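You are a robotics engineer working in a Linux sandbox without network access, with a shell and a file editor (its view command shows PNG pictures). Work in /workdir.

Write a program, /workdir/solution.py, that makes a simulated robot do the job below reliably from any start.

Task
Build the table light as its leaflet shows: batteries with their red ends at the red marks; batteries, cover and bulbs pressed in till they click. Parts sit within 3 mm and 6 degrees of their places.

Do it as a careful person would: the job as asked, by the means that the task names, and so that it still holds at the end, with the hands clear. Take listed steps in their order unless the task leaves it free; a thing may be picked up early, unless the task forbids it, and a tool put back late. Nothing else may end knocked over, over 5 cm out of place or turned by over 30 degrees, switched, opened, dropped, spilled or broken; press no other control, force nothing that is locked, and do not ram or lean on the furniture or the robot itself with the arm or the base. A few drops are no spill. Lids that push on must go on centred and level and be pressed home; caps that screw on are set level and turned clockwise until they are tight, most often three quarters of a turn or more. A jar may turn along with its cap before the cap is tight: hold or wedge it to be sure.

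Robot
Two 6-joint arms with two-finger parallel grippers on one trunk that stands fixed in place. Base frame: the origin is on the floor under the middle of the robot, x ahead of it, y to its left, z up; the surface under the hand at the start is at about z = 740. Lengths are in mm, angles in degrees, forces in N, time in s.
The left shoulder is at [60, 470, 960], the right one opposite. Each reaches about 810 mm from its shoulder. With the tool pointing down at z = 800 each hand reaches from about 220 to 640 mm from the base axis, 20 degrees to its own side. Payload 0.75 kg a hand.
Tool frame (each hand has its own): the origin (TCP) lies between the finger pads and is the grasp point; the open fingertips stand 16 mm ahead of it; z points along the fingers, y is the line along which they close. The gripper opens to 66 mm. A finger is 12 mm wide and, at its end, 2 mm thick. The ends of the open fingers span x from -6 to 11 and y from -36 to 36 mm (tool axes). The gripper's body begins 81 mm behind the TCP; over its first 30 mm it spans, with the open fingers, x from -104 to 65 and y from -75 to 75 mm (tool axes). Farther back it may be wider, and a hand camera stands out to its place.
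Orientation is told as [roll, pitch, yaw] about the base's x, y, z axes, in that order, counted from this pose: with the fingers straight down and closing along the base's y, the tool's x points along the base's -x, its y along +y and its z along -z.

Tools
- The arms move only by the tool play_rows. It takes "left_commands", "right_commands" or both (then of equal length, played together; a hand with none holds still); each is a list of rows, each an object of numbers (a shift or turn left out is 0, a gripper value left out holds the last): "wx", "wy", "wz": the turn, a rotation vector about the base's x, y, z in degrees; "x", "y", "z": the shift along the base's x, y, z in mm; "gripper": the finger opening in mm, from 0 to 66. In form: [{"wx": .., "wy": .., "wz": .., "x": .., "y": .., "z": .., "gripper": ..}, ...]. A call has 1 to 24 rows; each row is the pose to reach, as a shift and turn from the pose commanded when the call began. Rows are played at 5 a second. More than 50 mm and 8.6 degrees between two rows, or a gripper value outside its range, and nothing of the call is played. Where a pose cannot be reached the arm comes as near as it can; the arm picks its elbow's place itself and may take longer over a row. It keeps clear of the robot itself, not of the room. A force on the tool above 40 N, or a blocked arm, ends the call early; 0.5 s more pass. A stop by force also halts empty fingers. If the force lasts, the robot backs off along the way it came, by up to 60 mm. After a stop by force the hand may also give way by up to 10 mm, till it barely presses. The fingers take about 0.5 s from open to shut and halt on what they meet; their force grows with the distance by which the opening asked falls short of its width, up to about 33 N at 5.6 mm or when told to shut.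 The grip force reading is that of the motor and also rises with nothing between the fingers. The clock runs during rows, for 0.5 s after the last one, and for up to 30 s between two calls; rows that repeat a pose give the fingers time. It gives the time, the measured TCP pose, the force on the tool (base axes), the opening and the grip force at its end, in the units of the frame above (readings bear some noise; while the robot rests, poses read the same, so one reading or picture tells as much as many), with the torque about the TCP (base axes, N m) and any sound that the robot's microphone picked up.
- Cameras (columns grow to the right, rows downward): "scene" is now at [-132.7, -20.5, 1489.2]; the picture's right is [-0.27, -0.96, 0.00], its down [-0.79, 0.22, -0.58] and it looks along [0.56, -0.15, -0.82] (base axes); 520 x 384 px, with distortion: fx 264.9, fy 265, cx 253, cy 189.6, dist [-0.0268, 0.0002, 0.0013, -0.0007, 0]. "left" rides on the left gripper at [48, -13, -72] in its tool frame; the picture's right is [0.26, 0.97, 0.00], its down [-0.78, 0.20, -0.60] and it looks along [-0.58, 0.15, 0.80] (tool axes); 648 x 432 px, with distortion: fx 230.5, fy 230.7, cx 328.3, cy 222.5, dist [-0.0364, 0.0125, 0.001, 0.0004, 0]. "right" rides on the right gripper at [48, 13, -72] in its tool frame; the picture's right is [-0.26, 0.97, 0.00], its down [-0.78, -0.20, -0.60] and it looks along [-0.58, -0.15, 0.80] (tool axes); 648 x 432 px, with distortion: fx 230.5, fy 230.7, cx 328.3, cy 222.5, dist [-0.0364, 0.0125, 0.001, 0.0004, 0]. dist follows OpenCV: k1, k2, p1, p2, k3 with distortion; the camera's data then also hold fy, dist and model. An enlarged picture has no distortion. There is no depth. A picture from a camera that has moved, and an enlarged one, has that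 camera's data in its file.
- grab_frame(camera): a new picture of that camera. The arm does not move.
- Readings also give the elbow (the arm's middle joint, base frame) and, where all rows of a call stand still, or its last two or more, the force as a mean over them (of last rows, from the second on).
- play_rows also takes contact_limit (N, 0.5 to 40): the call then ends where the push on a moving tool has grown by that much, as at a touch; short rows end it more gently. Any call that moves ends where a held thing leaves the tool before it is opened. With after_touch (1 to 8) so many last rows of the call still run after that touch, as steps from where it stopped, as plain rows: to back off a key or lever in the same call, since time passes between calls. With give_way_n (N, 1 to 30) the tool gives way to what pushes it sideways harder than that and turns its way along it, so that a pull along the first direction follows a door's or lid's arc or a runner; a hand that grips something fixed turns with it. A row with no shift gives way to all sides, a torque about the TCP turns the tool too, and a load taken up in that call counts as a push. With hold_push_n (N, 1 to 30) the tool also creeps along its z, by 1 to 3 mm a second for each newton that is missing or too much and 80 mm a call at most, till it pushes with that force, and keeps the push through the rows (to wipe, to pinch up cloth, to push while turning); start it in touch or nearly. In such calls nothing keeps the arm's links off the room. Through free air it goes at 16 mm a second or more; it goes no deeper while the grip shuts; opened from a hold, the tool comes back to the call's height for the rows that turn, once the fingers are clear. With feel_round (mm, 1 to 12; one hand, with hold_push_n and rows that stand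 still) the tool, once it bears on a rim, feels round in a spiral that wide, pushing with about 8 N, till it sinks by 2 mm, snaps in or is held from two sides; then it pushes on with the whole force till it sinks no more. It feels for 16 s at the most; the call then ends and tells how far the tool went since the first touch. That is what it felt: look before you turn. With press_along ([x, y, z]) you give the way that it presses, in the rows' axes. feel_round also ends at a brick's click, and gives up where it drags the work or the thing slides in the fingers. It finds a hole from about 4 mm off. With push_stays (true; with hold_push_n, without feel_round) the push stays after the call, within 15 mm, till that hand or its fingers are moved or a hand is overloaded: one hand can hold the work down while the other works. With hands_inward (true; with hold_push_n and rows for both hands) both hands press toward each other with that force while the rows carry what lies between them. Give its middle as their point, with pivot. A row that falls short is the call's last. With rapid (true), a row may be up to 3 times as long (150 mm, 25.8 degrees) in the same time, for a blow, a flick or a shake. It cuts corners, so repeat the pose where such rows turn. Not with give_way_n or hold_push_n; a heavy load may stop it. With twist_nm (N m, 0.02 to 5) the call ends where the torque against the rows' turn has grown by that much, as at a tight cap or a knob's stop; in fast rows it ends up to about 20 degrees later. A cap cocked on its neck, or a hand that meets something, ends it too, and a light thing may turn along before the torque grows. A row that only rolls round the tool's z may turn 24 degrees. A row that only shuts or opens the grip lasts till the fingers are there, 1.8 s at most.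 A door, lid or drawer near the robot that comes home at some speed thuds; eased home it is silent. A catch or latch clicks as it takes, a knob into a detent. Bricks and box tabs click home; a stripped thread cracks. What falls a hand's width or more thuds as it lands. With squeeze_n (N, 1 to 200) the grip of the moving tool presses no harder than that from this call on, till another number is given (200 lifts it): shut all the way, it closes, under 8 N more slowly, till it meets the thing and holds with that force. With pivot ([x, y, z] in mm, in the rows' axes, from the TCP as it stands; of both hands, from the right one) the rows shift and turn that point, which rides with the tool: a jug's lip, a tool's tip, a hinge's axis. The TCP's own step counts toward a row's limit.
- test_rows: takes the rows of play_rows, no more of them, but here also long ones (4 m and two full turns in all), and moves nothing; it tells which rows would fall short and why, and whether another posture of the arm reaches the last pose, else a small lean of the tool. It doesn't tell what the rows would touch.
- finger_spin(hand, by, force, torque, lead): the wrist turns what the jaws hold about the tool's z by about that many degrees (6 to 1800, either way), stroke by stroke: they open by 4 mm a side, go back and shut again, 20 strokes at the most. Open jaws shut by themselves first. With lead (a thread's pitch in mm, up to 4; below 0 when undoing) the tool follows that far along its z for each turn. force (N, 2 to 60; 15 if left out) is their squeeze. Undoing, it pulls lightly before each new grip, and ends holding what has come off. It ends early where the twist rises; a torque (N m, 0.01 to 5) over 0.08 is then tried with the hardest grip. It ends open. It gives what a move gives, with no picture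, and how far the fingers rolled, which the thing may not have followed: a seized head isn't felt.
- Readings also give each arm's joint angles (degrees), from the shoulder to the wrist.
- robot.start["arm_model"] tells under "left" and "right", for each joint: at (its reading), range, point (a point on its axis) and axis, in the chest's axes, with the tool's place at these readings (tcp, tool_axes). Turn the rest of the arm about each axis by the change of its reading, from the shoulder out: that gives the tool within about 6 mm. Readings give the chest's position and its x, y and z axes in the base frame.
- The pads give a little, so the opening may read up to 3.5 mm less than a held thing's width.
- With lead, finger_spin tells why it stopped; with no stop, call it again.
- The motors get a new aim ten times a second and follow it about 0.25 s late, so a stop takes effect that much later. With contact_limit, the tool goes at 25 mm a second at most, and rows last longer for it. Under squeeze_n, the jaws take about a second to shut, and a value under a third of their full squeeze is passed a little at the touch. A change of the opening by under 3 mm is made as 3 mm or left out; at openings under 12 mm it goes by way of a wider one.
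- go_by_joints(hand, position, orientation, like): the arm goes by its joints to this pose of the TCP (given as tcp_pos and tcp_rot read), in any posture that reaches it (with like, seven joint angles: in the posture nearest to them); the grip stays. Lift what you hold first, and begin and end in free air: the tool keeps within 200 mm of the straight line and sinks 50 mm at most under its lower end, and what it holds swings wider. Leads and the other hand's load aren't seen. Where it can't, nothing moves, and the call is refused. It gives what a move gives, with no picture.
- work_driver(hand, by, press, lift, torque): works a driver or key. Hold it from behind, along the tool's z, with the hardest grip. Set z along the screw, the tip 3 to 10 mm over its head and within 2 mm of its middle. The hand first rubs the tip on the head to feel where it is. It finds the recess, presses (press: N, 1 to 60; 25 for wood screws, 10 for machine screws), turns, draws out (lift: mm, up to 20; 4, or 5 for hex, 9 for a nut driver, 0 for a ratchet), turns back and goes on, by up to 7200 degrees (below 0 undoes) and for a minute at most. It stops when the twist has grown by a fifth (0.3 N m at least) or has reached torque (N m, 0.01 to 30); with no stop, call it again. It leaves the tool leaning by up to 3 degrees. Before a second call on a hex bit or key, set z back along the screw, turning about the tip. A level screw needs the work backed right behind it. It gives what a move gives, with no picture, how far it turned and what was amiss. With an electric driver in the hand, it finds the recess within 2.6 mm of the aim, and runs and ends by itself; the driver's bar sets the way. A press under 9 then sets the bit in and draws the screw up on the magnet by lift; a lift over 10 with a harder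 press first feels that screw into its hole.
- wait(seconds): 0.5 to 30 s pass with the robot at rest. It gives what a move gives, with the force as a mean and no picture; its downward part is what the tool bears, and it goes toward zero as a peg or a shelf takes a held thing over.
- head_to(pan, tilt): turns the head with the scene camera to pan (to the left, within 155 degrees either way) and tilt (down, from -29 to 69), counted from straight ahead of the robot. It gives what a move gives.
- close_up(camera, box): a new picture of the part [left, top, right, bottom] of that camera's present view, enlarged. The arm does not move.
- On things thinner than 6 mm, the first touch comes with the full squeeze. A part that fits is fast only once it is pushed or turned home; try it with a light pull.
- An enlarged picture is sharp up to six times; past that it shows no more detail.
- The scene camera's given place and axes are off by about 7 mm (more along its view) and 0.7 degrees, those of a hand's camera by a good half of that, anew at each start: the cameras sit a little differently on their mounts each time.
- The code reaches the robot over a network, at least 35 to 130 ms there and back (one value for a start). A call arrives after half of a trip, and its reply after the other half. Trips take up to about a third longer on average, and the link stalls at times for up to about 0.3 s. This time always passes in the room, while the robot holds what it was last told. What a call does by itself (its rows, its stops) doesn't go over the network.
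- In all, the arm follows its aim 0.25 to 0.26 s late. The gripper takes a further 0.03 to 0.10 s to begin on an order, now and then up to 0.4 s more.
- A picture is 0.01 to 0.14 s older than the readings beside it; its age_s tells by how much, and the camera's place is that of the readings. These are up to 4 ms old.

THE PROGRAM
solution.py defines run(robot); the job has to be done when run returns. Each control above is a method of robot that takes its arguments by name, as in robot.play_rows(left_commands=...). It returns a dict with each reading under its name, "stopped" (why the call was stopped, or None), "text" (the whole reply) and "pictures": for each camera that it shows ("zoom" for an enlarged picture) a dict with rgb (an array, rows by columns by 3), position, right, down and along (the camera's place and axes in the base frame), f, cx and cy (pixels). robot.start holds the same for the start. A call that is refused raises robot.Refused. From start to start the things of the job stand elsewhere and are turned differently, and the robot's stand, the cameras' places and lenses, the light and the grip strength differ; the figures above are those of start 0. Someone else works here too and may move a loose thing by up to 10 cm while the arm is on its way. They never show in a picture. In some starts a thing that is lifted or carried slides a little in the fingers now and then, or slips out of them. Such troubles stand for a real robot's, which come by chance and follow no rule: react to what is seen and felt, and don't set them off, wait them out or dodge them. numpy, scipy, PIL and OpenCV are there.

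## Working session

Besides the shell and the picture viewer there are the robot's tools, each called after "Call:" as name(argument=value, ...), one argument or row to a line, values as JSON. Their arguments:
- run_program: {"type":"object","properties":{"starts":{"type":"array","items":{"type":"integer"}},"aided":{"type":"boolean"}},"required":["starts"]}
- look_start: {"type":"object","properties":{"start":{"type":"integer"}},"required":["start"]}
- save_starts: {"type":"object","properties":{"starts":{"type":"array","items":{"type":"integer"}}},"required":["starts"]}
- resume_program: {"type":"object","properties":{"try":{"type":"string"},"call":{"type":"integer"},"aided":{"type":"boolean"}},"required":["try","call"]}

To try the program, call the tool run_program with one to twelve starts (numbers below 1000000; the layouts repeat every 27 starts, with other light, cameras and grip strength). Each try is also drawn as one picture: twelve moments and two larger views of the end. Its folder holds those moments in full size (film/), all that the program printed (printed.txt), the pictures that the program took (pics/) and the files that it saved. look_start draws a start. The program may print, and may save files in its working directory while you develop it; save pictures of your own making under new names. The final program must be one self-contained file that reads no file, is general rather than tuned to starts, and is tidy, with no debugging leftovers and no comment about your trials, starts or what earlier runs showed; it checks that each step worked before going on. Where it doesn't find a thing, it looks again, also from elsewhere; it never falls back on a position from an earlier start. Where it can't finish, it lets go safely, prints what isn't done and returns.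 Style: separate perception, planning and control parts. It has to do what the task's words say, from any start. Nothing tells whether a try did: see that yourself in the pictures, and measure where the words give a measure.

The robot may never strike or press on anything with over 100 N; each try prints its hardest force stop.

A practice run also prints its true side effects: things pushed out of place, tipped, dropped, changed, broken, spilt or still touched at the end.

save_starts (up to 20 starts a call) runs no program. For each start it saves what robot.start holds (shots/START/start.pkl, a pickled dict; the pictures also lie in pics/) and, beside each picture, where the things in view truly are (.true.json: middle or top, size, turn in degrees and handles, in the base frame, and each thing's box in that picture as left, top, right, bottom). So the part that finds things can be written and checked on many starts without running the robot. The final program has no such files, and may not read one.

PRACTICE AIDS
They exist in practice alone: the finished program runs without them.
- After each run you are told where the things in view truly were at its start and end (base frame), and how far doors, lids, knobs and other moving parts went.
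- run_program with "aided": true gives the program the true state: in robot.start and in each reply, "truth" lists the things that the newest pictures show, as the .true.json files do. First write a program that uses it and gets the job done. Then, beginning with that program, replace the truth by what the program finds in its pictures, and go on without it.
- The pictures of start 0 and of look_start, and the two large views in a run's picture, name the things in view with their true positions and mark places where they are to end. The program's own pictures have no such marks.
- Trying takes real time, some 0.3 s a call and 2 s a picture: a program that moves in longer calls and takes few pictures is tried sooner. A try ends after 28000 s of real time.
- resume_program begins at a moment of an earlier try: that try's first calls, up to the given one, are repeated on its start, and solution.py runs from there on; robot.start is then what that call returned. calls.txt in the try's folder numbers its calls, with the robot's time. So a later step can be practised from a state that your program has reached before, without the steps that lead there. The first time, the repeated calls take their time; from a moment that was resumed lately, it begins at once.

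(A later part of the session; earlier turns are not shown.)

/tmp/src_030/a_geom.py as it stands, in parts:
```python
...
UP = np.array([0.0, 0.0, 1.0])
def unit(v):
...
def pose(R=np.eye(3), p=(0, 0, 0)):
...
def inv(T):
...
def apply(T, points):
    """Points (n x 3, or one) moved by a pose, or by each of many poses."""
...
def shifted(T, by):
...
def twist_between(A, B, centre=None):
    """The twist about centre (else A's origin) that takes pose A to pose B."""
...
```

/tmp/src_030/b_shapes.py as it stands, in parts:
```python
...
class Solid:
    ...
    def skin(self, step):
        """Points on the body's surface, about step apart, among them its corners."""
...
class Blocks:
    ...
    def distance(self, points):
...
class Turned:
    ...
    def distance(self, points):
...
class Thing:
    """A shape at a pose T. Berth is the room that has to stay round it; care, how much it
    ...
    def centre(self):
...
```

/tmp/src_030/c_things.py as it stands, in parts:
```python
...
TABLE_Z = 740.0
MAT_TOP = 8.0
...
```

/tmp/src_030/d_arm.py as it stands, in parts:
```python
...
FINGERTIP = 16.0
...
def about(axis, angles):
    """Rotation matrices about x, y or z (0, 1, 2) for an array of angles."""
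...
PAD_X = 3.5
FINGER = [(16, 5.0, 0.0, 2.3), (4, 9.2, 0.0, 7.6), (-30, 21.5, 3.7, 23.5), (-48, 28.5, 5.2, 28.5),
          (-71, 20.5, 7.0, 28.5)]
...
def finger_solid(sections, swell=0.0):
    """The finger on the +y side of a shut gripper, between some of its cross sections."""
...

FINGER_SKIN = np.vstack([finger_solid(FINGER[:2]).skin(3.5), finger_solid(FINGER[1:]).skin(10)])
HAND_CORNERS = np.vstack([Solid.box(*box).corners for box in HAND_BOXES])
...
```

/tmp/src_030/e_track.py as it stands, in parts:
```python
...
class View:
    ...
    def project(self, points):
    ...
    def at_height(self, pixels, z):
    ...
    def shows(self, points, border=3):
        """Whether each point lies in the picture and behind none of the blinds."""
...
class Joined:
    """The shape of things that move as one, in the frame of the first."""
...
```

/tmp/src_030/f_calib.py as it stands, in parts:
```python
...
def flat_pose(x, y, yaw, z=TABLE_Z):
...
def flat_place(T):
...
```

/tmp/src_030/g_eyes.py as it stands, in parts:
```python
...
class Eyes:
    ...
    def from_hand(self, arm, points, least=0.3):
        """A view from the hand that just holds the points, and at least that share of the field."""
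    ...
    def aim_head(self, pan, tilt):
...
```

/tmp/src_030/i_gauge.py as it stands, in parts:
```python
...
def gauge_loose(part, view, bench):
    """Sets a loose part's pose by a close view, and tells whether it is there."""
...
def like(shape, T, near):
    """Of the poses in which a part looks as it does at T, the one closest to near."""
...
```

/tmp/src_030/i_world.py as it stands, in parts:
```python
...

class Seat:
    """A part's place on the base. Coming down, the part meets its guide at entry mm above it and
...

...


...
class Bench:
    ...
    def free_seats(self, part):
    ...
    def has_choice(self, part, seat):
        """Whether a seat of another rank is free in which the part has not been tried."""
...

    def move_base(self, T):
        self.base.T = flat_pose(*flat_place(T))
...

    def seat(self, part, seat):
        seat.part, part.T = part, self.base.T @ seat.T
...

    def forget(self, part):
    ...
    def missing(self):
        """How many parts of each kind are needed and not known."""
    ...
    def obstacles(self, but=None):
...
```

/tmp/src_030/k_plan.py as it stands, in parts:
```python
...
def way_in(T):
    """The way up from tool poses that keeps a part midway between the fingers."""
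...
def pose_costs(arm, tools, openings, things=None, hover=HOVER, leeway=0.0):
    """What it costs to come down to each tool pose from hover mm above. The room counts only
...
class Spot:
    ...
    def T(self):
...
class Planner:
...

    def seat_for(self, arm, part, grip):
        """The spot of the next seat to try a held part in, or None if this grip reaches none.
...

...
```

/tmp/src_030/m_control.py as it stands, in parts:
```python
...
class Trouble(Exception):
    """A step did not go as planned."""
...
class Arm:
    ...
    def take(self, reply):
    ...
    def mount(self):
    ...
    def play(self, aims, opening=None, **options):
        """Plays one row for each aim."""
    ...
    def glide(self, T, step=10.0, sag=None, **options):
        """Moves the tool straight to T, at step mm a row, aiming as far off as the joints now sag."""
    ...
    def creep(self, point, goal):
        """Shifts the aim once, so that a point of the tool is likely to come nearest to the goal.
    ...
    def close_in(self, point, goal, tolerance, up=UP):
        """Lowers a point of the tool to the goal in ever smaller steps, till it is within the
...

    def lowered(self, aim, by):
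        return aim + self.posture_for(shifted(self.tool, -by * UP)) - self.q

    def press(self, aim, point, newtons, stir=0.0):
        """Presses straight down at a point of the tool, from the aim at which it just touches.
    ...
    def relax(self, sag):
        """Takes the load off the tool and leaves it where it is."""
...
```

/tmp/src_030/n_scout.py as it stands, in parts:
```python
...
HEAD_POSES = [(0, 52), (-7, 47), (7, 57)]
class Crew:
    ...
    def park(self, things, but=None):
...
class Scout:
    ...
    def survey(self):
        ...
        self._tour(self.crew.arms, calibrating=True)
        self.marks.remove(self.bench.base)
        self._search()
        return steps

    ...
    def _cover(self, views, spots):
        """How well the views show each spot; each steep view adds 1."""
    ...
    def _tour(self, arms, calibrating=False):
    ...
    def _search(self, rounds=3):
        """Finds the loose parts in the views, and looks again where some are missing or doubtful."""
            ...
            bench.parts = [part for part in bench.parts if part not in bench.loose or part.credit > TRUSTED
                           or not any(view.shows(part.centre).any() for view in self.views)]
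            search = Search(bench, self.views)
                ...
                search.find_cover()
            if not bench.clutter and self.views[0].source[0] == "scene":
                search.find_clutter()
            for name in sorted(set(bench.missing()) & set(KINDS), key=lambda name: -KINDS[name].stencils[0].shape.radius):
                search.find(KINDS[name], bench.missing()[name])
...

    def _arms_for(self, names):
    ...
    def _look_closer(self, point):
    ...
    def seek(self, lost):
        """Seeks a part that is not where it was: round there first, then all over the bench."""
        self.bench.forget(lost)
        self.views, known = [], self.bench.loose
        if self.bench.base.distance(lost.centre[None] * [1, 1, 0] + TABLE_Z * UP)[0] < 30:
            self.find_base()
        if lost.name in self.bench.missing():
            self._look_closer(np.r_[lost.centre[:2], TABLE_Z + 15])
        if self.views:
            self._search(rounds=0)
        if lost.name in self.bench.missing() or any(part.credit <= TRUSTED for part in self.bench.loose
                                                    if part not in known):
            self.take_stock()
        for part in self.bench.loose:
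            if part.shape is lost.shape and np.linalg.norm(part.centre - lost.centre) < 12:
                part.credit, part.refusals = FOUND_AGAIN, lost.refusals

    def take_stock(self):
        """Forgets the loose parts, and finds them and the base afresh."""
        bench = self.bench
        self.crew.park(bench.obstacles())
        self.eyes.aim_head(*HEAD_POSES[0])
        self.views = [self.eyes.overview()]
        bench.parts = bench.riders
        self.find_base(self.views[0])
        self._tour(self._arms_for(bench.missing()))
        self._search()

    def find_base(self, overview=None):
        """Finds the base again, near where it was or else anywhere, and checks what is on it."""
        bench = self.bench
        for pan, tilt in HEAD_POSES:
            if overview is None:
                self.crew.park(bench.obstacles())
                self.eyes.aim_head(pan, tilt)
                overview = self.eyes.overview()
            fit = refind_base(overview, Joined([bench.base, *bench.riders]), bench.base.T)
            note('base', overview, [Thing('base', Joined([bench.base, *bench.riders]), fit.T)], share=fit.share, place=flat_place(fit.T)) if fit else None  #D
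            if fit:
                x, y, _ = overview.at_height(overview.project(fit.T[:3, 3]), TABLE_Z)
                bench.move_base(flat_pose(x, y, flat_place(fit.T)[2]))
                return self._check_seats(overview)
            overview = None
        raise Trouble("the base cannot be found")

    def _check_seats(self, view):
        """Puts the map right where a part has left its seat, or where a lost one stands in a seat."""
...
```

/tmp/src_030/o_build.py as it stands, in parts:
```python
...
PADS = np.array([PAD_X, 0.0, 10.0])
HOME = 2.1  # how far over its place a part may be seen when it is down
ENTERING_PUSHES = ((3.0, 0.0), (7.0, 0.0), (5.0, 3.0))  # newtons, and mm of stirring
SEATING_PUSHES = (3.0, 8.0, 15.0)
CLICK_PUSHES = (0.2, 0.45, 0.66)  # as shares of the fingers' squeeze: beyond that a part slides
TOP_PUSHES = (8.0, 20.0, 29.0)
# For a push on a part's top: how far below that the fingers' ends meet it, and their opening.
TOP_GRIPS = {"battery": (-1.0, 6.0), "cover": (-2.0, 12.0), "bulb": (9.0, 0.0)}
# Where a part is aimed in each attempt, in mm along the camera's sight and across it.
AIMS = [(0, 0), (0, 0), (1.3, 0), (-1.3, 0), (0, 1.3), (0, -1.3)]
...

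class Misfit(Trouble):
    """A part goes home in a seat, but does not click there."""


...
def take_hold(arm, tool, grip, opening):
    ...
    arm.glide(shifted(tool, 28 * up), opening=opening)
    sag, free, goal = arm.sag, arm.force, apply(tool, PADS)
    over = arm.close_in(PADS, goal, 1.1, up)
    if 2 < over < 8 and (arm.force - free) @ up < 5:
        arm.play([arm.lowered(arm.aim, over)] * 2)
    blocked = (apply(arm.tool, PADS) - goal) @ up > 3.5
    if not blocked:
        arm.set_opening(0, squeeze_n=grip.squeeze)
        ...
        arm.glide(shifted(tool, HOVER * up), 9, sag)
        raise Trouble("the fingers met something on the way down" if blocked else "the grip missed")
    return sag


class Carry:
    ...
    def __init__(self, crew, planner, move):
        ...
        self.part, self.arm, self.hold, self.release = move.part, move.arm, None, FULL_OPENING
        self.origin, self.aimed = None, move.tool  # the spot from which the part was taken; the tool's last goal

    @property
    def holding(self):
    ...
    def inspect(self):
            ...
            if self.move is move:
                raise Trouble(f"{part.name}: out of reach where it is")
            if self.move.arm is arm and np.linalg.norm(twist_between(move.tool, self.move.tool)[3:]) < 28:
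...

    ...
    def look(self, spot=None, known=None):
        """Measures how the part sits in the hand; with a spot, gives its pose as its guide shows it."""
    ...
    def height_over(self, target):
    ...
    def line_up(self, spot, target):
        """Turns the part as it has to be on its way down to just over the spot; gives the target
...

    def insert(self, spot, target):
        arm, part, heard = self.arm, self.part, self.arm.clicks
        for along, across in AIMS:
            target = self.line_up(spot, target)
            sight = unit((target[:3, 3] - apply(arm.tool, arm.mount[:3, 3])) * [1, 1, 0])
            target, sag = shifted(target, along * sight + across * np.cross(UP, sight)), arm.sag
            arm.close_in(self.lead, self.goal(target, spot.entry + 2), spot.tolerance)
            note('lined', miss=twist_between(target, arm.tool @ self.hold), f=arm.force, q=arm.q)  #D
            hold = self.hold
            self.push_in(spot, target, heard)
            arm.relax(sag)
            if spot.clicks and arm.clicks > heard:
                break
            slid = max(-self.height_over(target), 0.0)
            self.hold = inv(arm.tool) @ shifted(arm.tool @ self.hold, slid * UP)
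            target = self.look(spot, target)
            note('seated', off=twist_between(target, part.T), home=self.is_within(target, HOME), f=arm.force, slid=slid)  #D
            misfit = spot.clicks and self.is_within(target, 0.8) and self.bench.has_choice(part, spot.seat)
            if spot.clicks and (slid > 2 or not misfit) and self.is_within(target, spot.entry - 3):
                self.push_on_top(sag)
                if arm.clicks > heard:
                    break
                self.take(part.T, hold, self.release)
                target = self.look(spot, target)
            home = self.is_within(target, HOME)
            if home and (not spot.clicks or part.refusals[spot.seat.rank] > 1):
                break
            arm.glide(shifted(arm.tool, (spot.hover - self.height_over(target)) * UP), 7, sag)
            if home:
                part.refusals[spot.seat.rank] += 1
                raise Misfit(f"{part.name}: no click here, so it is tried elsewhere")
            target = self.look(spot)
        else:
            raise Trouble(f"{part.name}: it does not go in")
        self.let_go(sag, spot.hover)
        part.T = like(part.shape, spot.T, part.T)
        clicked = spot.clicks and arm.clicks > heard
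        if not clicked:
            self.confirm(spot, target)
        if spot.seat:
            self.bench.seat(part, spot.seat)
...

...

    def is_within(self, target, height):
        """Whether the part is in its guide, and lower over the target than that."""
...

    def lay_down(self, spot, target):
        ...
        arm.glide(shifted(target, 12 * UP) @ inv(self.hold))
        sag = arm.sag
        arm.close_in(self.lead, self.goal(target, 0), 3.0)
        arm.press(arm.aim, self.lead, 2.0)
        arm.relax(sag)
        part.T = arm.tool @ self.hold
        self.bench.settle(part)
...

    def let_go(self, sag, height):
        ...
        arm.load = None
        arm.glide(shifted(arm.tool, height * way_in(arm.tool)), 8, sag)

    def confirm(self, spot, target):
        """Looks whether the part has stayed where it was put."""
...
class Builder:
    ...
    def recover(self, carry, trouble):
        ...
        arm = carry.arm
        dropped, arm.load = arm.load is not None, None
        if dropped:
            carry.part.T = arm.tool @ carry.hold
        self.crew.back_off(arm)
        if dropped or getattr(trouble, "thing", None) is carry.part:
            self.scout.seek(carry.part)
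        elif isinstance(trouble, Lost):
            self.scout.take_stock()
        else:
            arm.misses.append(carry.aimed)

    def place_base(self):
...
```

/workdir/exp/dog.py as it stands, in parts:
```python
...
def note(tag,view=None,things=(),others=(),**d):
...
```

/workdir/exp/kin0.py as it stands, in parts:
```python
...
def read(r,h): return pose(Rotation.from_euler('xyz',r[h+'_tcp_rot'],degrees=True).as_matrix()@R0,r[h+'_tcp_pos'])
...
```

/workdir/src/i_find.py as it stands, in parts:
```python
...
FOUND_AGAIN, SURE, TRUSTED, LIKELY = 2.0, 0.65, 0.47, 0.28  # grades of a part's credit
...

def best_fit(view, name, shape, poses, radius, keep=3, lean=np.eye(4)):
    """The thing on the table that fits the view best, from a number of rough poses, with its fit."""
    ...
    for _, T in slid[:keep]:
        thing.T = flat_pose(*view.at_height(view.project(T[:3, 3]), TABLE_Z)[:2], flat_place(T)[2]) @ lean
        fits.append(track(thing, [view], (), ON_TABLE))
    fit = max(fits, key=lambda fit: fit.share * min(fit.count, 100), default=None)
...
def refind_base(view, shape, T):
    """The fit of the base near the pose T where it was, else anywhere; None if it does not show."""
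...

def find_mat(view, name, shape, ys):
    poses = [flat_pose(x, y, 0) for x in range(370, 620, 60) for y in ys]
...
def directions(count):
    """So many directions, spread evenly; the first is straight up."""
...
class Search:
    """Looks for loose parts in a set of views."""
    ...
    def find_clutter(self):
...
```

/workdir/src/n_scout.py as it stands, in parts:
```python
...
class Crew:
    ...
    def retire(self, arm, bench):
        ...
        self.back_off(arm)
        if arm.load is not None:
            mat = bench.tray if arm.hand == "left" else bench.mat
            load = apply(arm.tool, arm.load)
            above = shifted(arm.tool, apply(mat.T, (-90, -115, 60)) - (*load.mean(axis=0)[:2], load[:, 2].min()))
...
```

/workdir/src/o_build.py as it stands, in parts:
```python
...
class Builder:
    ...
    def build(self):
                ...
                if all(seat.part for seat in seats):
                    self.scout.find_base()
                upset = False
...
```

```bash
cd /workdir && cp -r src /tmp/src_030b && cat > /tmp/ed1.py <<'EOF'
exec(open('/workdir/tools/sub.py').read())
# ---- 1. mats are followed
sub('src/i_find.py',
('''def best_fit(view,''','''def on_table(view, T):
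    """The level pose on the table that the view shows where it shows T."""
    return flat_pose(*view.at_height(view.project(T[:3, 3]), TABLE_Z)[:2], flat_place(T)[2])


def best_fit(view,'''),
('''        thing.T = flat_pose(*view.at_height(view.project(T[:3, 3]), TABLE_Z)[:2], flat_place(T)[2]) @ lean
''','''        thing.T = on_table(view, T) @ lean
'''),
('''def find_mat(view''','''def refind_mat(view, mat):
    """The fit of a mat round where it was; None if it does not show."""
    x, y, yaw = flat_place(mat.T)
    return best_fit(view, mat.name, mat.shape, [flat_pose(x, y, yaw + turn) for turn in (0, -8, 8)], 110, 1)[1]


def find_mat(view'''))
sub('src/i_world.py',
('''    def seat(self, part, seat):''','''    def move_mat(self, mat, T):
        """Moves a mat, and with it the parts that lie on it."""
        for part in self.loose:
            if mat.distance(np.r_[part.centre[:2], TABLE_Z + MAT_TOP / 2][None])[0] <= 0:
                part.T = T @ inv(mat.T) @ part.T
        mat.T = T

    def seat(self, part, seat):'''))
sub('src/n_scout.py',
('''        self.marks.remove(self.bench.base)
        self._search()
''','''        self.marks = []
        self._search()
        Search(self.bench, self.views[:1]).find_clutter()
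'''),
('''            if not bench.clutter and self.views[0].source[0] == "scene":
                search.find_clutter()
''',''),
('''or not any(view.shows(part.centre).any() for view in self.views)]''','''or not self._cover(self.views, part.centre[None])[0]]'''),
('''        self.bench.forget(lost)
        self.views, known = [], self.bench.loose
        if self.bench.base.distance(lost.centre[None] * [1, 1, 0] + TABLE_Z * UP)[0] < 30:
            self.find_base()
        if lost.name in self.bench.missing():
            self._look_closer(np.r_[lost.centre[:2], TABLE_Z + 15])
        if self.views:
            self._search(rounds=0)
        if lost.name in self.bench.missing() or any(part.credit <= TRUSTED for part in self.bench.loose
                                                    if part not in known):
            self.take_stock()
        for part in self.bench.loose:
''','''        bench, known = self.bench, self.bench.loose
        self.views = [self._find_fixtures()]
        bench.forget(lost)
        self._check_seats(self.views[0])
        if lost.name in bench.missing():
            self._look_closer(np.r_[lost.centre[:2], TABLE_Z + 15])
            self._search(rounds=1)
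        if lost.name in bench.missing() or any(part.credit <= TRUSTED for part in bench.loose if part not in known):
            self.take_stock()
        for part in bench.loose:
'''),
('''        """Forgets the loose parts, and finds them and the base afresh."""
        bench = self.bench
        self.crew.park(bench.obstacles())
        self.eyes.aim_head(*HEAD_POSES[0])
        self.views = [self.eyes.overview()]
        bench.parts = bench.riders
        self.find_base(self.views[0])
        self._tour(self._arms_for(bench.missing()))
        self._search()

    def find_base(self, overview=None):
        """Finds the base again, near where it was or else anywhere, and checks what is on it."""
        bench = self.bench
        for pan, tilt in HEAD_POSES:
            if overview is None:
                self.crew.park(bench.obstacles())
                self.eyes.aim_head(pan, tilt)
                overview = self.eyes.overview()
            fit = refind_base(overview, Joined([bench.base, *bench.riders]), bench.base.T)
            note('base', overview, [Thing('base', Joined([bench.base, *bench.riders]), fit.T)], share=fit.share, place=flat_place(fit.T)) if fit else None  #D
            if fit:
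                x, y, _ = overview.at_height(overview.project(fit.T[:3, 3]), TABLE_Z)
                bench.move_base(flat_pose(x, y, flat_place(fit.T)[2]))
                return self._check_seats(overview)
            overview = None
        raise Trouble("the base cannot be found")
''','''        """Forgets the loose parts, and finds everything afresh."""
        bench = self.bench
        self.views = [self._find_fixtures()]
        bench.parts = bench.riders
        self._check_seats(self.views[0])
        self._tour(self._arms_for(bench.missing()))
        self._search()

    def look_over(self):
        """Finds the base and the mats again, and checks what is on the base."""
        self._check_seats(self._find_fixtures())

    def _find_fixtures(self):
        """Brings the base and the mats on the map to where an overview shows them; gives that."""
        bench = self.bench
        self.crew.park(bench.obstacles())
        for pan, tilt in HEAD_POSES:
            self.eyes.aim_head(pan, tilt)
            view = self.eyes.overview()
            fit = refind_base(view, Joined([bench.base, *bench.riders]), bench.base.T)
            note('base', view, [Thing('base', Joined([bench.base, *bench.riders]), fit.T)], share=fit.share, place=flat_place(fit.T)) if fit else None  #D
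            if fit:
                bench.move_base(on_table(view, fit.T))
                for mat in (bench.tray, bench.mat):
                    fit = refind_mat(view, mat)
                    note('mat', name=mat.name, share=fit and fit.share, d=fit and flat_place(on_table(view, fit.T)) - flat_place(mat.T)) if not fit or np.linalg.norm(twist_between(mat.T, on_table(view, fit.T))) > 1.5 else None  #D
                    if fit:
                        bench.move_mat(mat, on_table(view, fit.T))
                return view
        raise Trouble("the base cannot be found")
'''))
sub('src/o_build.py',('self.scout.find_base()','self.scout.look_over()'))
EOF
python3 /tmp/ed1.py && cat src/b_shapes.py src/g_eyes.py | head -330
```

```text
# ======================================================================================
# Shapes: what the things look like (edges to match) and what room they take (solids)
# ======================================================================================

# How the log colour changes on stepping over an edge into a thing. ANY has no set way.
ANY = (0.0, 0.0, 0.0)
DARK = (-0.33, -0.33, -0.33)
BRASS = (0.7, 0.7, -1.4)
TINT = {"red": (1.0, -0.8, -0.2), "yellow": (0.5, 0.5, -1.0), "green": (-1.0, 1.0, 0.0),
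        "purple": (0.1, -1.0, 0.9), "blue": (-0.8, 0.0, 0.8)}
NO_EDGES = np.zeros((0, 12))


class Solid:
    """A convex body: its corners and the planes (n . x + d <= 0) that bound it."""

    def __init__(self, corners):
        hull = ConvexHull(corners)
        self.corners = np.asarray(corners, float)[hull.vertices]
        self.planes = np.unique(hull.equations.round(5), axis=0)

    @classmethod
    def box(cls, xs, ys, zs):
        return cls([(x, y, z) for x in xs for y in ys for z in zs])

    @classmethod
    def turned(cls, profile):
        turn = np.linspace(0, 2 * np.pi, 16, endpoint=False)
        return cls([(r * np.cos(a), r * np.sin(a), z) for z, r in profile for a in turn])

    def skin(self, step):
        """Points on the body's surface, about step apart, among them its corners."""
        rows = [self.corners]
        for a, b, c in self.corners[ConvexHull(self.corners).simplices]:
            n = int(max(np.linalg.norm(b - a), np.linalg.norm(c - a), np.linalg.norm(c - b)) / step * 2) + 1
            i, j = np.triu_indices(n + 1)
            rows.append(a + (b - a) * i[:, None] / n + (c - a) * (1 - j[:, None] / n))
        points = np.vstack(rows)
        sides = (np.abs(points @ self.planes[:, :3].T + self.planes[:, 3]) < 0.01).sum(axis=1)
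        points = points[np.argsort(-sides, kind="stable")]
        tree, free, kept = cKDTree(points), np.ones(len(points), bool), []
        for i in range(len(points)):
            if free[i] or i < len(self.corners):
                kept.append(i)
                free[tree.query_ball_point(points[i], 0.8 * step)] = False
        return points[kept]

    def met_at(self, points, eye, swell):
        """At what share of the way from the eye to each point the body, swollen by so many mm,
        is met; 1 if it is not."""
        start = eye @ self.planes[:, :3].T + self.planes[:, 3] - swell
        rate = (points - eye) @ self.planes[:, :3].T
        cross = -start / np.where(np.abs(rate) < 1e-9, 1e-9, rate)
        enter = np.maximum(np.where(rate <= -1e-9, cross, 0.0).max(axis=1), 0.0)
        leave = np.minimum(np.where(rate > -1e-9, cross, 1.0).min(axis=1), 1.0)
        return np.where(enter < leave, enter, 1.0)

    def hides(self, points, eye, swell):
        return self.met_at(points, eye, swell) < 1


class Tube(Solid):
    """A round body with a bore along its z, through which one can see."""

    def __init__(self, length, radius, bore):
        super().__init__(Solid.turned([(0, radius), (length, radius)]).corners)
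        self.length, self.bore = length, bore

    def hides(self, points, eye, swell):
        way = points - eye
        shares = np.clip((np.array([0, self.length]) - eye[2]) / np.where(way[:, 2:] == 0, 1e-9, way[:, 2:]), 0, 1)
        ends = eye[:2] + shares[..., None] * way[:, None, :2]
        return super().hides(points, eye, swell) & (np.linalg.norm(ends, axis=2).max(axis=1) > self.bore - 0.8)


def outside_by(excess):
    """The signed distance to a body, from how far points exceed its bounds along each axis."""
    return np.linalg.norm(np.maximum(excess, 0), axis=-1) + np.minimum(excess.max(axis=-1), 0)


def line_edges(a, b, outward, tint, step):
    """Edge samples as rows: point, tangent, outward direction, tint."""
    a, b = np.array(a, float), np.array(b, float)
    n = max(2, int(np.linalg.norm(b - a) / step))
    share = (np.arange(n)[:, None] + 0.5) / n
    return np.c_[a + share * (b - a), np.tile(np.r_[unit(b - a), outward, tint], (n, 1))]


def circle_edges(centre, radius, tint, n):
    turn = (np.arange(n) + 0.5) * 2 * np.pi / n
    out = np.c_[np.cos(turn), np.sin(turn), np.zeros(n)]
    return np.c_[np.array(centre) + radius * out, np.cross(UP, out), out, np.tile(tint, (n, 1))]


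def outline_edges(xs, ys, z, tint, step):
    (x0, x1), (y0, y1) = xs, ys
    sides = [((x0, y0), (x1, y0), (0, -1)), ((x0, y1), (x1, y1), (0, 1)),
             ((x0, y0), (x0, y1), (-1, 0)), ((x1, y0), (x1, y1), (1, 0))]
    return np.vstack([line_edges((*a, z), (*b, z), (*o, 0), tint, step) for a, b, o in sides])


def box_silhouette(bounds, eye, tint, step, foot=True):
    """The edges of a box that part a face turned to the eye from one turned away."""
    rows = [NO_EDGES]
    for i, j, k in ((0, 1, 2), (0, 2, 1), (1, 2, 0)):
        for si, sj in ((0, 0), (0, 1), (1, 0), (1, 1)):
            seen_i = (eye[i] - bounds[i][si]) * (2 * si - 1) > 0
            seen_j = (eye[j] - bounds[j][sj]) * (2 * sj - 1) > 0
            if seen_i != seen_j and (foot or (j, sj) != (2, 0)):
                a, b, out = np.zeros((3, 3))
                a[i], a[j], a[k] = bounds[i][si], bounds[j][sj], bounds[k][0]
                b[i], b[j], b[k] = a[i], a[j], bounds[k][1]
                out[i], out[j] = 2 * si - 1, 2 * sj - 1
                rows.append(line_edges(a, b, out, tint, step))
    return np.vstack(rows)


def own_edges(rows, eye, solids, tints):
    """Drops the samples that a thing hides itself, and those with their own tint behind them."""
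    for solid in solids:
        rows = rows[~solid.hides(rows[:, :3], eye, -0.15)]
    for solid, tint in zip(solids, tints):
        if any(tint):
            beyond = rows[:, :3] + 0.4 * rows[:, 6:9]
            behind = solid.hides(beyond + 60 * unit(beyond - eye), eye, 0.0)
            rows = rows[~(behind & np.all(rows[:, 9:] == tint, axis=1))]
    return rows


class Blocks:
    """A thing of boxes with marks on them. A box is (xs, ys, zs, tint, step, foot);
    a plain one is (xs, ys, zs) and only takes room."""

    def __init__(self, boxes, marks=(), plain=()):
        self.boxes = boxes
        self.marks = np.vstack([NO_EDGES, *marks])
        self.bounds = np.array([box[:3] for box in (*boxes, *plain)], float)
        self.solids = [Solid.box(*bounds) for bounds in self.bounds]

    def distance(self, points):
        return np.min([outside_by(np.maximum(bounds[:, 0] - points, points - bounds[:, 1]))
                       for bounds in self.bounds], axis=0)

    def edges(self, eye):
        rows = np.vstack([NO_EDGES] + [box_silhouette(box[:3], eye, *box[3:]) for box in self.boxes])
        return np.vstack([own_edges(rows, eye, self.solids, [box[3] for box in self.boxes]),
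                          own_edges(self.marks, eye, self.solids, [])])


class Turned:
    """A thing that is round about its z: pieces (profile of (z, radius), tint), and rings
    (z, radius, tint, way) where the colour changes; way points from the tint to the rest,
    as (radial, axial)."""

    def __init__(self, pieces, rings=(), step=1.5, solids=None):
        self.pieces, self.rings, self.step = pieces, rings, step
        self.solids = solids or [Solid.turned(profile) for profile, _ in pieces]
        self.tints = [tint for _, tint in pieces]
        self.length = max(z for profile, _ in pieces for z, _ in profile)
        self.radius = max(r for profile, _ in pieces for _, r in profile)

    def distance(self, points):
        r, z = np.hypot(points[:, 0], points[:, 1]), points[:, 2]
        return np.min([outside_by(np.c_[r - max(radius for _, radius in profile),
                                        np.maximum(profile[0][0] - z, z - profile[-1][0])])
                       for profile, _ in self.pieces], axis=0)

    def edges(self, eye):
        off, rows = max(np.hypot(eye[0], eye[1]), 1e-6), []
        for profile, tint in self.pieces:
            outline = [(profile[0][0], 0.0), *profile, (profile[-1][0], 0.0)]
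            normals = [unit([z1 - z0, r0 - r1]) for (z0, r0), (z1, r1) in zip(outline, outline[1:])]
            for i, (z, r) in enumerate(profile):
                ring = self._ring(z, r, tint, unit(normals[i] + normals[i + 1]))
                ahead = off * ring[:, 0] / r - r
                seen = [n[0] * ahead + n[1] * (eye[2] - z) > 0 for n in normals[i:i + 2]]
                rows.append(ring[seen[0] != seen[1]])
            for (z0, r0), (z1, r1), n in zip(profile, profile[1:], normals[1:]):
                cos = (r0 - n[1] / n[0] * (eye[2] - z0)) / off
                if abs(cos) < 0.97 and z1 - z0 > 1.6:
                    for sin in np.array([-1, 1]) * np.sqrt(1 - cos * cos):
                        rows.append(line_edges((r0 * cos, r0 * sin, z0), (r1 * cos, r1 * sin, z1),
                                               (cos * n[0], sin * n[0], n[1]), tint, self.step))
        turned_eye = np.array([off, 0.0, eye[2]])
        marks = np.vstack([NO_EDGES] + [self._ring(*ring) for ring in self.rings])
        rows = np.vstack([own_edges(np.vstack(rows), turned_eye, self.solids, self.tints),
                          own_edges(marks, turned_eye, self.solids, [])])
        spin = np.array([[eye[0], eye[1], 0], [-eye[1], eye[0], 0], [0, 0, off]]) / off
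        rows[:, :9] = (rows[:, :9].reshape(-1, 3) @ spin).reshape(-1, 9)
        return rows

    def _ring(self, z, r, tint, way):
        rows = circle_edges((0, 0, z), r, tint, max(8, int(2 * np.pi * r / self.step)))
        rows[:, 6:9] = way[0] * rows[:, 6:9] + way[1] * UP
        return rows


CAUTION = {"stem": (2.0, 1.5), "leaflet": (3.0, 2.0), "mat": (-1.5, 0.3), "tray": (-1.0, 0.4), "base": (0.0, 0.3)}


class Thing:
    """A shape at a pose T. Berth is the room that has to stay round it; care, how much it
    matters to leave more; credit, how surely it is there; refusals, how often it would not click
    in seats of each rank."""

    def __init__(self, name, shape, T, berth=None, care=None):
        self.name, self.shape, self.T = name, shape, T
        usual = CAUTION.get(name, (0.6, 0.5))
        self.berth, self.care = (usual[0] if berth is None else berth), (usual[1] if care is None else care)
        corners = np.vstack([solid.corners for solid in shape.solids])
        self.middle = (corners.min(axis=0) + corners.max(axis=0)) / 2
        self.reach = np.linalg.norm(corners - self.middle, axis=1).max()
        self.corners, self.credit, self.refusals = corners, 1.0, Counter()

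    @property
    def centre(self):
        return apply(self.T, self.middle)

    def distance(self, points):
        return self.shape.distance(apply(inv(self.T), points))


# ======================================================================================
# Perception, part 3: taking pictures
# ======================================================================================

OVERVIEW_FOCAL = 1300.0
# The bench as rows of (x range, y range, height), for the scene camera to cover.
OVERVIEW_ROWS = [((170, 420), (-580, 540), 750), ((420, 760), (-640, 560), 750)]


def said_pose(picture):
    U, _, V = np.linalg.svd(np.c_[picture["right"], picture["down"], picture["along"]])
    return pose(U @ V, picture["position"])


def pixel_of(lens, slopes):
    """Where rays (x/z, y/z) fall in a camera's plain picture."""
    k = np.r_[lens.get("dist", np.zeros(5))]
    r2 = (slopes ** 2).sum(axis=-1, keepdims=True)
    return lens["f"] * slopes * (1 + k[0] * r2 + k[1] * r2 ** 2) + (lens["cx"], lens["cy"])


def slopes_to(T, points):
    local = apply(inv(T), points)
    return local[..., :2] / np.maximum(local[..., 2:], 10.0)


class Eyes:
    """Turns the cameras' pictures into calibrated views."""

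    def __init__(self, robot, calibration):
        self.robot, self.calibration = robot, calibration
        self.lens = robot.start["pictures"]

    def _close_up(self, camera, middle, width):
        """An enlargement of so many pixels' width round the middle."""
        size = np.array(self.lens[camera]["rgb"].shape[1::-1])
        box = np.round(size * np.clip(width / size[0], 1 / 6, 1.0)).astype(int)
        corner = np.clip(np.round(middle - box / 2), 0, size - box).astype(int)
        reply = self.robot.close_up(camera=camera, box=[*corner.tolist(), *(corner + box).tolist()])
        return reply["pictures"]["zoom"]

    def _close_up_of(self, camera, T, points, least):
        lens = self.lens[camera]
        size = np.array(lens["rgb"].shape[1::-1])
        pixels = np.clip(pixel_of(lens, np.clip(slopes_to(T, points), -2, 2)), 0, size)
        lo, hi = pixels.min(axis=0), pixels.max(axis=0)
        return self._close_up(camera, (lo + hi) / 2, max(((hi - lo) / size).max(), least) * size[0])

    def _view(self, picture, source=None, blinds=()):
        source = source or ("scene", None, said_pose(picture))
        return View(picture["rgb"], picture["f"], (picture["cx"], picture["cy"]),
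                    self.calibration.camera(source), blinds, source)

    def from_hand(self, arm, points, least=0.3):
        """A view from the hand that just holds the points, and at least that share of the field."""
        picture = self._close_up_of(arm.hand, arm.tool @ arm.mount, points, least)
        source = (arm.hand, arm.q, forward(arm.hand, arm.q) @ arm.said_mount)
        note('~drift', hand=arm.hand, d=twist_between(source[2], said_pose(picture)))  #D
        return self._view(picture, source, finger_blinds(arm.mount, arm.width))

    def from_head(self, points):
        T = self.calibration.camera(("scene", None, said_pose(self.whole)))
        return self._view(self._close_up_of("scene", T, points, 0.0))

    def aim_head(self, pan, tilt):
        self.robot.head_to(pan=pan, tilt=tilt)
        self.whole = self.robot.grab_frame(camera="scene")["pictures"]["scene"]

    def overview(self):
        """The whole bench, stitched from enlargements of the scene camera's picture."""
        width = self.whole["rgb"].shape[1] * self.whole["f"] / OVERVIEW_FOCAL
        tiles = []
        for xs, ys, z in OVERVIEW_ROWS:
            corners = [(x, y, z) for x in xs for y in ys]
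            pixels = pixel_of(self.whole, slopes_to(said_pose(self.whole), corners))
            lo, hi = pixels.min(axis=0), pixels.max(axis=0)
            count = int(np.ceil((hi[0] - lo[0]) / (0.93 * width)))
            for u in np.linspace(lo[0] + width / 2, hi[0] - width / 2, count):
                tiles.append(self._close_up("scene", np.array([u, (lo[1] + hi[1]) / 2]), width))
        return self._view(stitch(tiles, self.whole))


def stitch(tiles, whole):
    """One picture from enlargements of the whole one, each brought to the whole one's colours."""
    spans = [(np.array([[0, 0], tile["rgb"].shape[1::-1]]) - (tile["cx"], tile["cy"])) / tile["f"]
             for tile in tiles]
    lo, hi = np.min(spans, axis=(0, 1)), np.max(spans, axis=(0, 1))
    size, centre = tuple(((hi - lo) * OVERVIEW_FOCAL).astype(int).tolist()), -lo * OVERVIEW_FOCAL
    rgb = np.zeros((size[1], size[0], 3), np.uint8)
    for tile, span in zip(tiles, spans):
        (u0, v0), (u1, v1) = np.maximum(np.round(pixel_of(whole, span)), 0).astype(int)
        gain = whole["rgb"][v0:v1, u0:u1].mean(axis=(0, 1)) / tile["rgb"].mean(axis=(0, 1))
        k = OVERVIEW_FOCAL / tile["f"]
        M = np.c_[k * np.eye(2), centre - k * np.array([tile["cx"], tile["cy"]])]
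        inside = cv2.warpAffine(np.full(tile["rgb"].shape[:2], 255, np.uint8), M, size) == 255
        rgb[inside] = cv2.warpAffine(np.clip(tile["rgb"] * gain, 0, 255), M, size)[inside]
    return dict(tiles[0], rgb=rgb, f=OVERVIEW_FOCAL, cx=centre[0], cy=centre[1])
```

```bash
cd /workdir && cat > /tmp/ed2.py <<'EOF'
exec(open('/workdir/tools/sub.py').read())
sub('src/m_control.py',
('''    def lowered(self, aim, by):''','''    def come_down(self, point, goal, tolerance, up=UP):
        """Closes in on the goal, and then overcomes what friction still keeps the tool above it.
        Gives how far it stays above."""
        free = self.force @ up
        over = self.close_in(point, goal, tolerance, up)
        for _ in range(3):
            if 2 < over < 8 and self.force @ up - free < 5:
                self.play([self.lowered(self.aim, over)] * 2)
                over = (apply(self.tool, point) - goal) @ up
        return over

    def lowered(self, aim, by):'''))
sub('src/d_arm.py',
('''FINGER_SKIN = np.vstack([finger_solid(FINGER[:2]).skin(3.5), ''','''FINGER_END = finger_solid(FINGER[:2])
# The faces with which the fingers' ends can press: the middle of each, and its normal.
PRESSING_FACES = np.array([[(PAD_X, 0, FINGERTIP), (0, 0, 1)],
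                           [(PAD_X + 7.1, 0, 10), (0.94, 0, 0.33)], [(PAD_X - 7.1, 0, 10), (-0.94, 0, 0.33)]])
FINGER_SKIN = np.vstack([FINGER_END.skin(3.5), '''))
sub('src/b_shapes.py',
('''    def distance(self, points):
        return self.shape.distance(apply(inv(self.T), points))''','''    @property
    def top(self):
        return np.r_[self.centre[:2], apply(self.T, self.corners)[:, 2].max()]

    def distance(self, points):
        return self.shape.distance(apply(inv(self.T), points))'''))
sub('src/k_plan.py',
('''    def seat_for(self, arm, part, grip):''','''    def press_pose(self, arm, part, opening):
        """A pose of the tool, tilted a little from its present one, in which a face of the fingers'
        ends lies as flat as may be on the part's top; and the middle of that face."""
        tilts = np.arange(-16, 17, 4)
        turns = arm.tool[:3, :3] @ about(1, tilts)
        flatness = -turns[:, 2] @ PRESSING_FACES[:, 1].T
        points = PRESSING_FACES[flatness.argmax(axis=1), 0]
        tools = pose(turns, part.top - (turns @ points[..., None])[..., 0])
        tools[:, 2, 3] += part.top[2] - apply(tools, FINGER_END.corners)[..., 2].min(axis=1)
        costs = pose_costs(arm, shifted(tools, -3 * UP), opening, self.bench.obstacles(but=part), 12.0, 2.0)
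        best = np.minimum(costs + 45 * (1 - flatness.max(axis=1)), 99 + np.abs(tilts)).argmin()
        return tools[best], points[best]

    def seat_for(self, arm, part, grip):'''))
sub('src/i_world.py',
('''    def move_base(self, T):''','''    def rule_out(self, part, seat):
        """Puts the seat, and all of its rank or a lower one, last for the part."""
        for other in self.free_seats(part):
            if other.rank <= seat.rank:
                part.refusals[other.rank] = MOST_REFUSALS

    def move_base(self, T):'''),
('''class Seat:''','''MOST_REFUSALS = 2  # after so many, a part is left in a seat though it does not click


class Seat:'''))
sub('src/o_build.py',
('''# For a push on a part's top: how far below that the fingers' ends meet it, and their opening.
TOP_GRIPS = {"battery": (-1.0, 6.0), "cover": (-2.0, 12.0), "bulb": (9.0, 0.0)}
''','''TOP_OPENINGS = {"battery": 6.0, "cover": 12.0, "bulb": 6.0}
BOTTOM = 1.0  # a part that gets lower over its place than this has sunk past its click
'''),
('''class Misfit(Trouble):
    """A part goes home in a seat, but does not click there."""
''','''class Blocked(Trouble):
    """A hand cannot get to a part."""


class Misfit(Trouble):
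    """A part does not belong in the seat in which it is tried."""
'''),
('''    sag, free, goal = arm.sag, arm.force, apply(tool, PADS)
    over = arm.close_in(PADS, goal, 1.1, up)
    if 2 < over < 8 and (arm.force - free) @ up < 5:
        arm.play([arm.lowered(arm.aim, over)] * 2)
    blocked = (apply(arm.tool, PADS) - goal) @ up > 3.5
''','''    sag = arm.sag
    blocked = arm.come_down(PADS, apply(tool, PADS), 1.1, up) > 3.5
'''),
('''raise Trouble("the fingers met something on the way down" if blocked else "the grip missed")''',
 '''raise Blocked("the fingers met something on the way down") if blocked else Trouble("the grip missed")'''),
('''raise Trouble(f"{part.name}: out of reach where it is")''','''raise Blocked(f"{part.name}: out of reach where it is")'''),
('''        if dropped or getattr(trouble, "thing", None) is carry.part:
            self.scout.seek(carry.part)
        elif isinstance(trouble, Lost):
            self.scout.take_stock()
        else:
            arm.misses.append(carry.aimed)
''','''        if not isinstance(trouble, Lost):
            arm.misses.append(carry.aimed)
        if isinstance(trouble, Blocked):
            self.scout.look_over()
        else:
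            self.scout.seek(carry.part)
'''),
('''        dropped, arm.load = arm.load is not None, None
        if dropped:
            carry.part.T = arm.tool @ carry.hold
''','''        if arm.load is not None:
            carry.part.T, arm.load = arm.tool @ carry.hold, None
'''))
s=open('/workdir/src/o_build.py').read()
a=s.index('    def insert(self, spot, target):'); b=s.index('    def is_within(self, target, height):')
s=s[:a]+'''    def insert(self, spot, target):
        """Puts the part into its guide and lets go of it there."""
        arm, part, heard = self.arm, self.part, self.arm.clicks
        for along, across in AIMS:
            target = self.line_up(spot, target)
            sight = unit((target[:3, 3] - apply(arm.tool, arm.mount[:3, 3])) * [1, 1, 0])
            target, self.sag = shifted(target, along * sight + across * np.cross(UP, sight)), arm.sag
            if self.go_in(spot, target, heard):
                break
            self.lift_out(spot, target)
            target = self.look(spot)
        else:
            raise Trouble(f"{part.name}: it does not go in")
        self.let_go(spot.hover)
        part.T = like(part.shape, spot.T, part.T)
        clicked = spot.clicks and arm.clicks > heard
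        if not clicked:
            self.confirm(spot, target)
        if spot.seat:
            self.bench.seat(part, spot.seat)
            spot.seat.mute = spot.clicks and not clicked

    def go_in(self, spot, target, heard):
        """One attempt from just over the guide; tells whether the part is to stay as it ends."""
        arm, part, seat, hold = self.arm, self.part, spot.seat, self.hold
        over = arm.close_in(self.lead, self.goal(target, spot.entry + 2), spot.tolerance)
        note('lined', miss=twist_between(target, arm.tool @ self.hold), f=arm.force, q=arm.q)  #D
        if over > 8 and seat and any(other.rank > seat.rank for other in self.bench.free_seats(part)):
            self.bench.rule_out(part, seat)
            self.lift_out(spot, target)
            raise Misfit(f"{part.name}: it does not come down here, so it is tried elsewhere")
        lowest = self.push_in(spot, target, heard)
        arm.relax(self.sag)
        if spot.clicks and arm.clicks > heard:
            return True
        slid = max(-self.height_over(target), 0.0)
        self.hold = inv(arm.tool) @ shifted(arm.tool @ self.hold, slid * UP)
        target = self.look(spot, target)
        note('seated', off=twist_between(target, part.T), home=self.is_within(target, HOME), f=arm.force, slid=slid, lowest=lowest)  #D
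        if not spot.clicks:
            return self.is_within(target, HOME)
        bottomed = lowest < BOTTOM and slid < 2 and self.is_within(target, BOTTOM)
        if not (bottomed and self.bench.has_choice(part, seat)):
            if not self.is_within(target, spot.entry - 3):
                return False
            bore = self.push_on_top()
            if arm.clicks > heard:
                return True
            self.take(part.T, hold, self.release)
            target = self.look(spot, target)
            note('retaken', off=twist_between(target, part.T), bore=bore)  #D
            if not (bore and self.is_within(target, 2 * HOME)):
                return False
        if part.refusals[seat.rank] >= MOST_REFUSALS:
            return True
        part.refusals[seat.rank] += 1
        self.lift_out(spot, target)
        raise Misfit(f"{part.name}: no click here, so it is tried elsewhere")

    def lift_out(self, spot, target):
        self.arm.glide(shifted(self.arm.tool, (spot.hover - self.height_over(target)) * UP), 7, self.sag)

    def push_in(self, spot, target, heard):
        """Sets the part on its guide with a light push and, if it enters, presses it home: till it
        is down or, if it is to click, till more clicks are heard or it slides in the fingers.
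        Gives how low over the target the part got before the last and hardest push."""
        arm = self.arm
        arm.creep(self.lead, self.goal(target, spot.entry - 2))
        touch = arm.aim
        for newtons, stir in ENTERING_PUSHES:
            arm.press(touch, self.lead, newtons, stir)
            note('enter', N=newtons, miss=twist_between(target, arm.tool @ self.hold), f=arm.force, click=arm.clicks - heard)  #D
            if self.height_over(target) < spot.entry - 3 or arm.clicks > heard:
                break
        else:
            return self.height_over(target)
        touch, heights = arm.lowered(touch, spot.entry - 2 - 2 * spot.clicks), [self.height_over(target)]
        with suppress(Trouble):
            for newtons in arm.squeeze * np.array(CLICK_PUSHES) if spot.clicks else SEATING_PUSHES:
                if spot.clicks and arm.clicks > heard:
                    break
                arm.press(touch, self.lead, newtons)
                note('press', N=newtons, miss=twist_between(target, arm.tool @ self.hold), f=arm.force, click=arm.clicks - heard, w=arm.width)  #D
                heights.append(self.height_over(target))
                if heights[-1] < (-1.0 if spot.clicks else 1.3):
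                    break
        return min(heights[:3])

    def push_on_top(self):
        """Lets go of the part and presses on its top till it clicks, as the pads' friction alone
        may be too weak for that. Tells whether the fingers stayed on it."""
        arm, part, heard = self.arm, self.part, self.arm.clicks
        centre = part.centre  #D
        self.let_go(part.top[2] + 10 - apply(arm.tool, FINGER_END.corners)[:, 2].min())
        gauge_loose(part, self.crew.eyes.from_hand(arm, part.centre + (part.reach + 14) * directions(30)), self.bench)
        tool, point = self.planner.press_pose(arm, part, TOP_OPENINGS[part.name])
        note('topfrom', d=part.centre - centre, point=point, turn=twist_between(arm.tool, tool)[3:], z=tool[:3, 2])  #D
        arm.glide(shifted(tool, 10 * UP), opening=TOP_OPENINGS[part.name])
        goal, stays = apply(tool, point), True
        arm.come_down(point, goal, 0.8)
        touch, height = arm.aim, arm.tool[2, 3]
        with suppress(Trouble):
            for newtons in TOP_PUSHES:
                if stays and arm.clicks == heard:
                    arm.press(arm.lowered(touch, height - arm.tool[2, 3]), point, newtons)
                    off = apply(arm.tool, point) - goal
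                    stays = off[2] > -9 and np.hypot(*off[:2]) < 6
                    note('top', N=newtons, off=off, f=arm.force, click=arm.clicks - heard, w=arm.width)  #D
        arm.relax(self.sag)
        arm.glide(shifted(arm.tool, 8 * UP), 8, self.sag)
        return stays

'''+s[b:]
open('/workdir/src/o_build.py','w').write(s)
sub('src/o_build.py',
('''        self.origin, self.aimed = None, move.tool  # the spot from which the part was taken; the tool's last goal
''','''        self.origin, self.aimed = None, move.tool  # the spot from which the part was taken; the tool's last goal
        self.sag = None  # the joints' sag before the part last touched anything
'''),
('''        sag = arm.sag
        arm.close_in(self.lead, self.goal(target, 0), 3.0)
        arm.press(arm.aim, self.lead, 2.0)
        arm.relax(sag)
''','''        self.sag = arm.sag
        arm.close_in(self.lead, self.goal(target, 0), 3.0)
        arm.press(arm.aim, self.lead, 2.0)
        arm.relax(self.sag)
'''),
('''        self.let_go(sag, spot.hover)

    def let_go(self, sag, height):''','''        self.let_go(spot.hover)

    def let_go(self, height):'''),
('''way_in(arm.tool)), 8, sag)''','''way_in(arm.tool)), 8, self.sag)'''))
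EOF
python3 /tmp/ed2.py && grep -n "sag" src/o_build.py
```

```text
42:    """Lowers the open hand from above to the tool pose and grips. Gives the joints' sag, and
46:    sag = arm.sag
53:        arm.glide(shifted(tool, HOVER * up), 9, sag)
55:    return sag
65:        self.sag = None  # the joints' sag before the part last touched anything
108:        sag = self.take(shifted(part.T, over * UP), inv(move.tool) @ part.T, move.opening)
109:        arm.glide(shifted(arm.tool, HOVER * up), 9, sag)
113:        """Grips the part, which is at T, so that it sits about as planned; gives the joints' sag."""
114:        sag = take_hold(self.arm, T @ inv(hold), self.move.grip, opening)
117:        return sag
206:            target, self.sag = shifted(target, along * sight + across * np.cross(UP, sight)), arm.sag
232:        arm.relax(self.sag)
260:        self.arm.glide(shifted(self.arm.tool, (spot.hover - self.height_over(target)) * UP), 7, self.sag)
308:        arm.relax(self.sag)
309:        arm.glide(shifted(arm.tool, 8 * UP), 8, self.sag)
320:        self.sag = arm.sag
323:        arm.relax(self.sag)
332:        arm.glide(shifted(arm.tool, height * way_in(arm.tool)), 8, self.sag)
497:        sag = take_hold(arm, seen.T @ grip.T, grip, opening)
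501:        arm.relax(sag)
504:        arm.glide(shifted(arm.tool, HOVER * UP), 9, sag)
```

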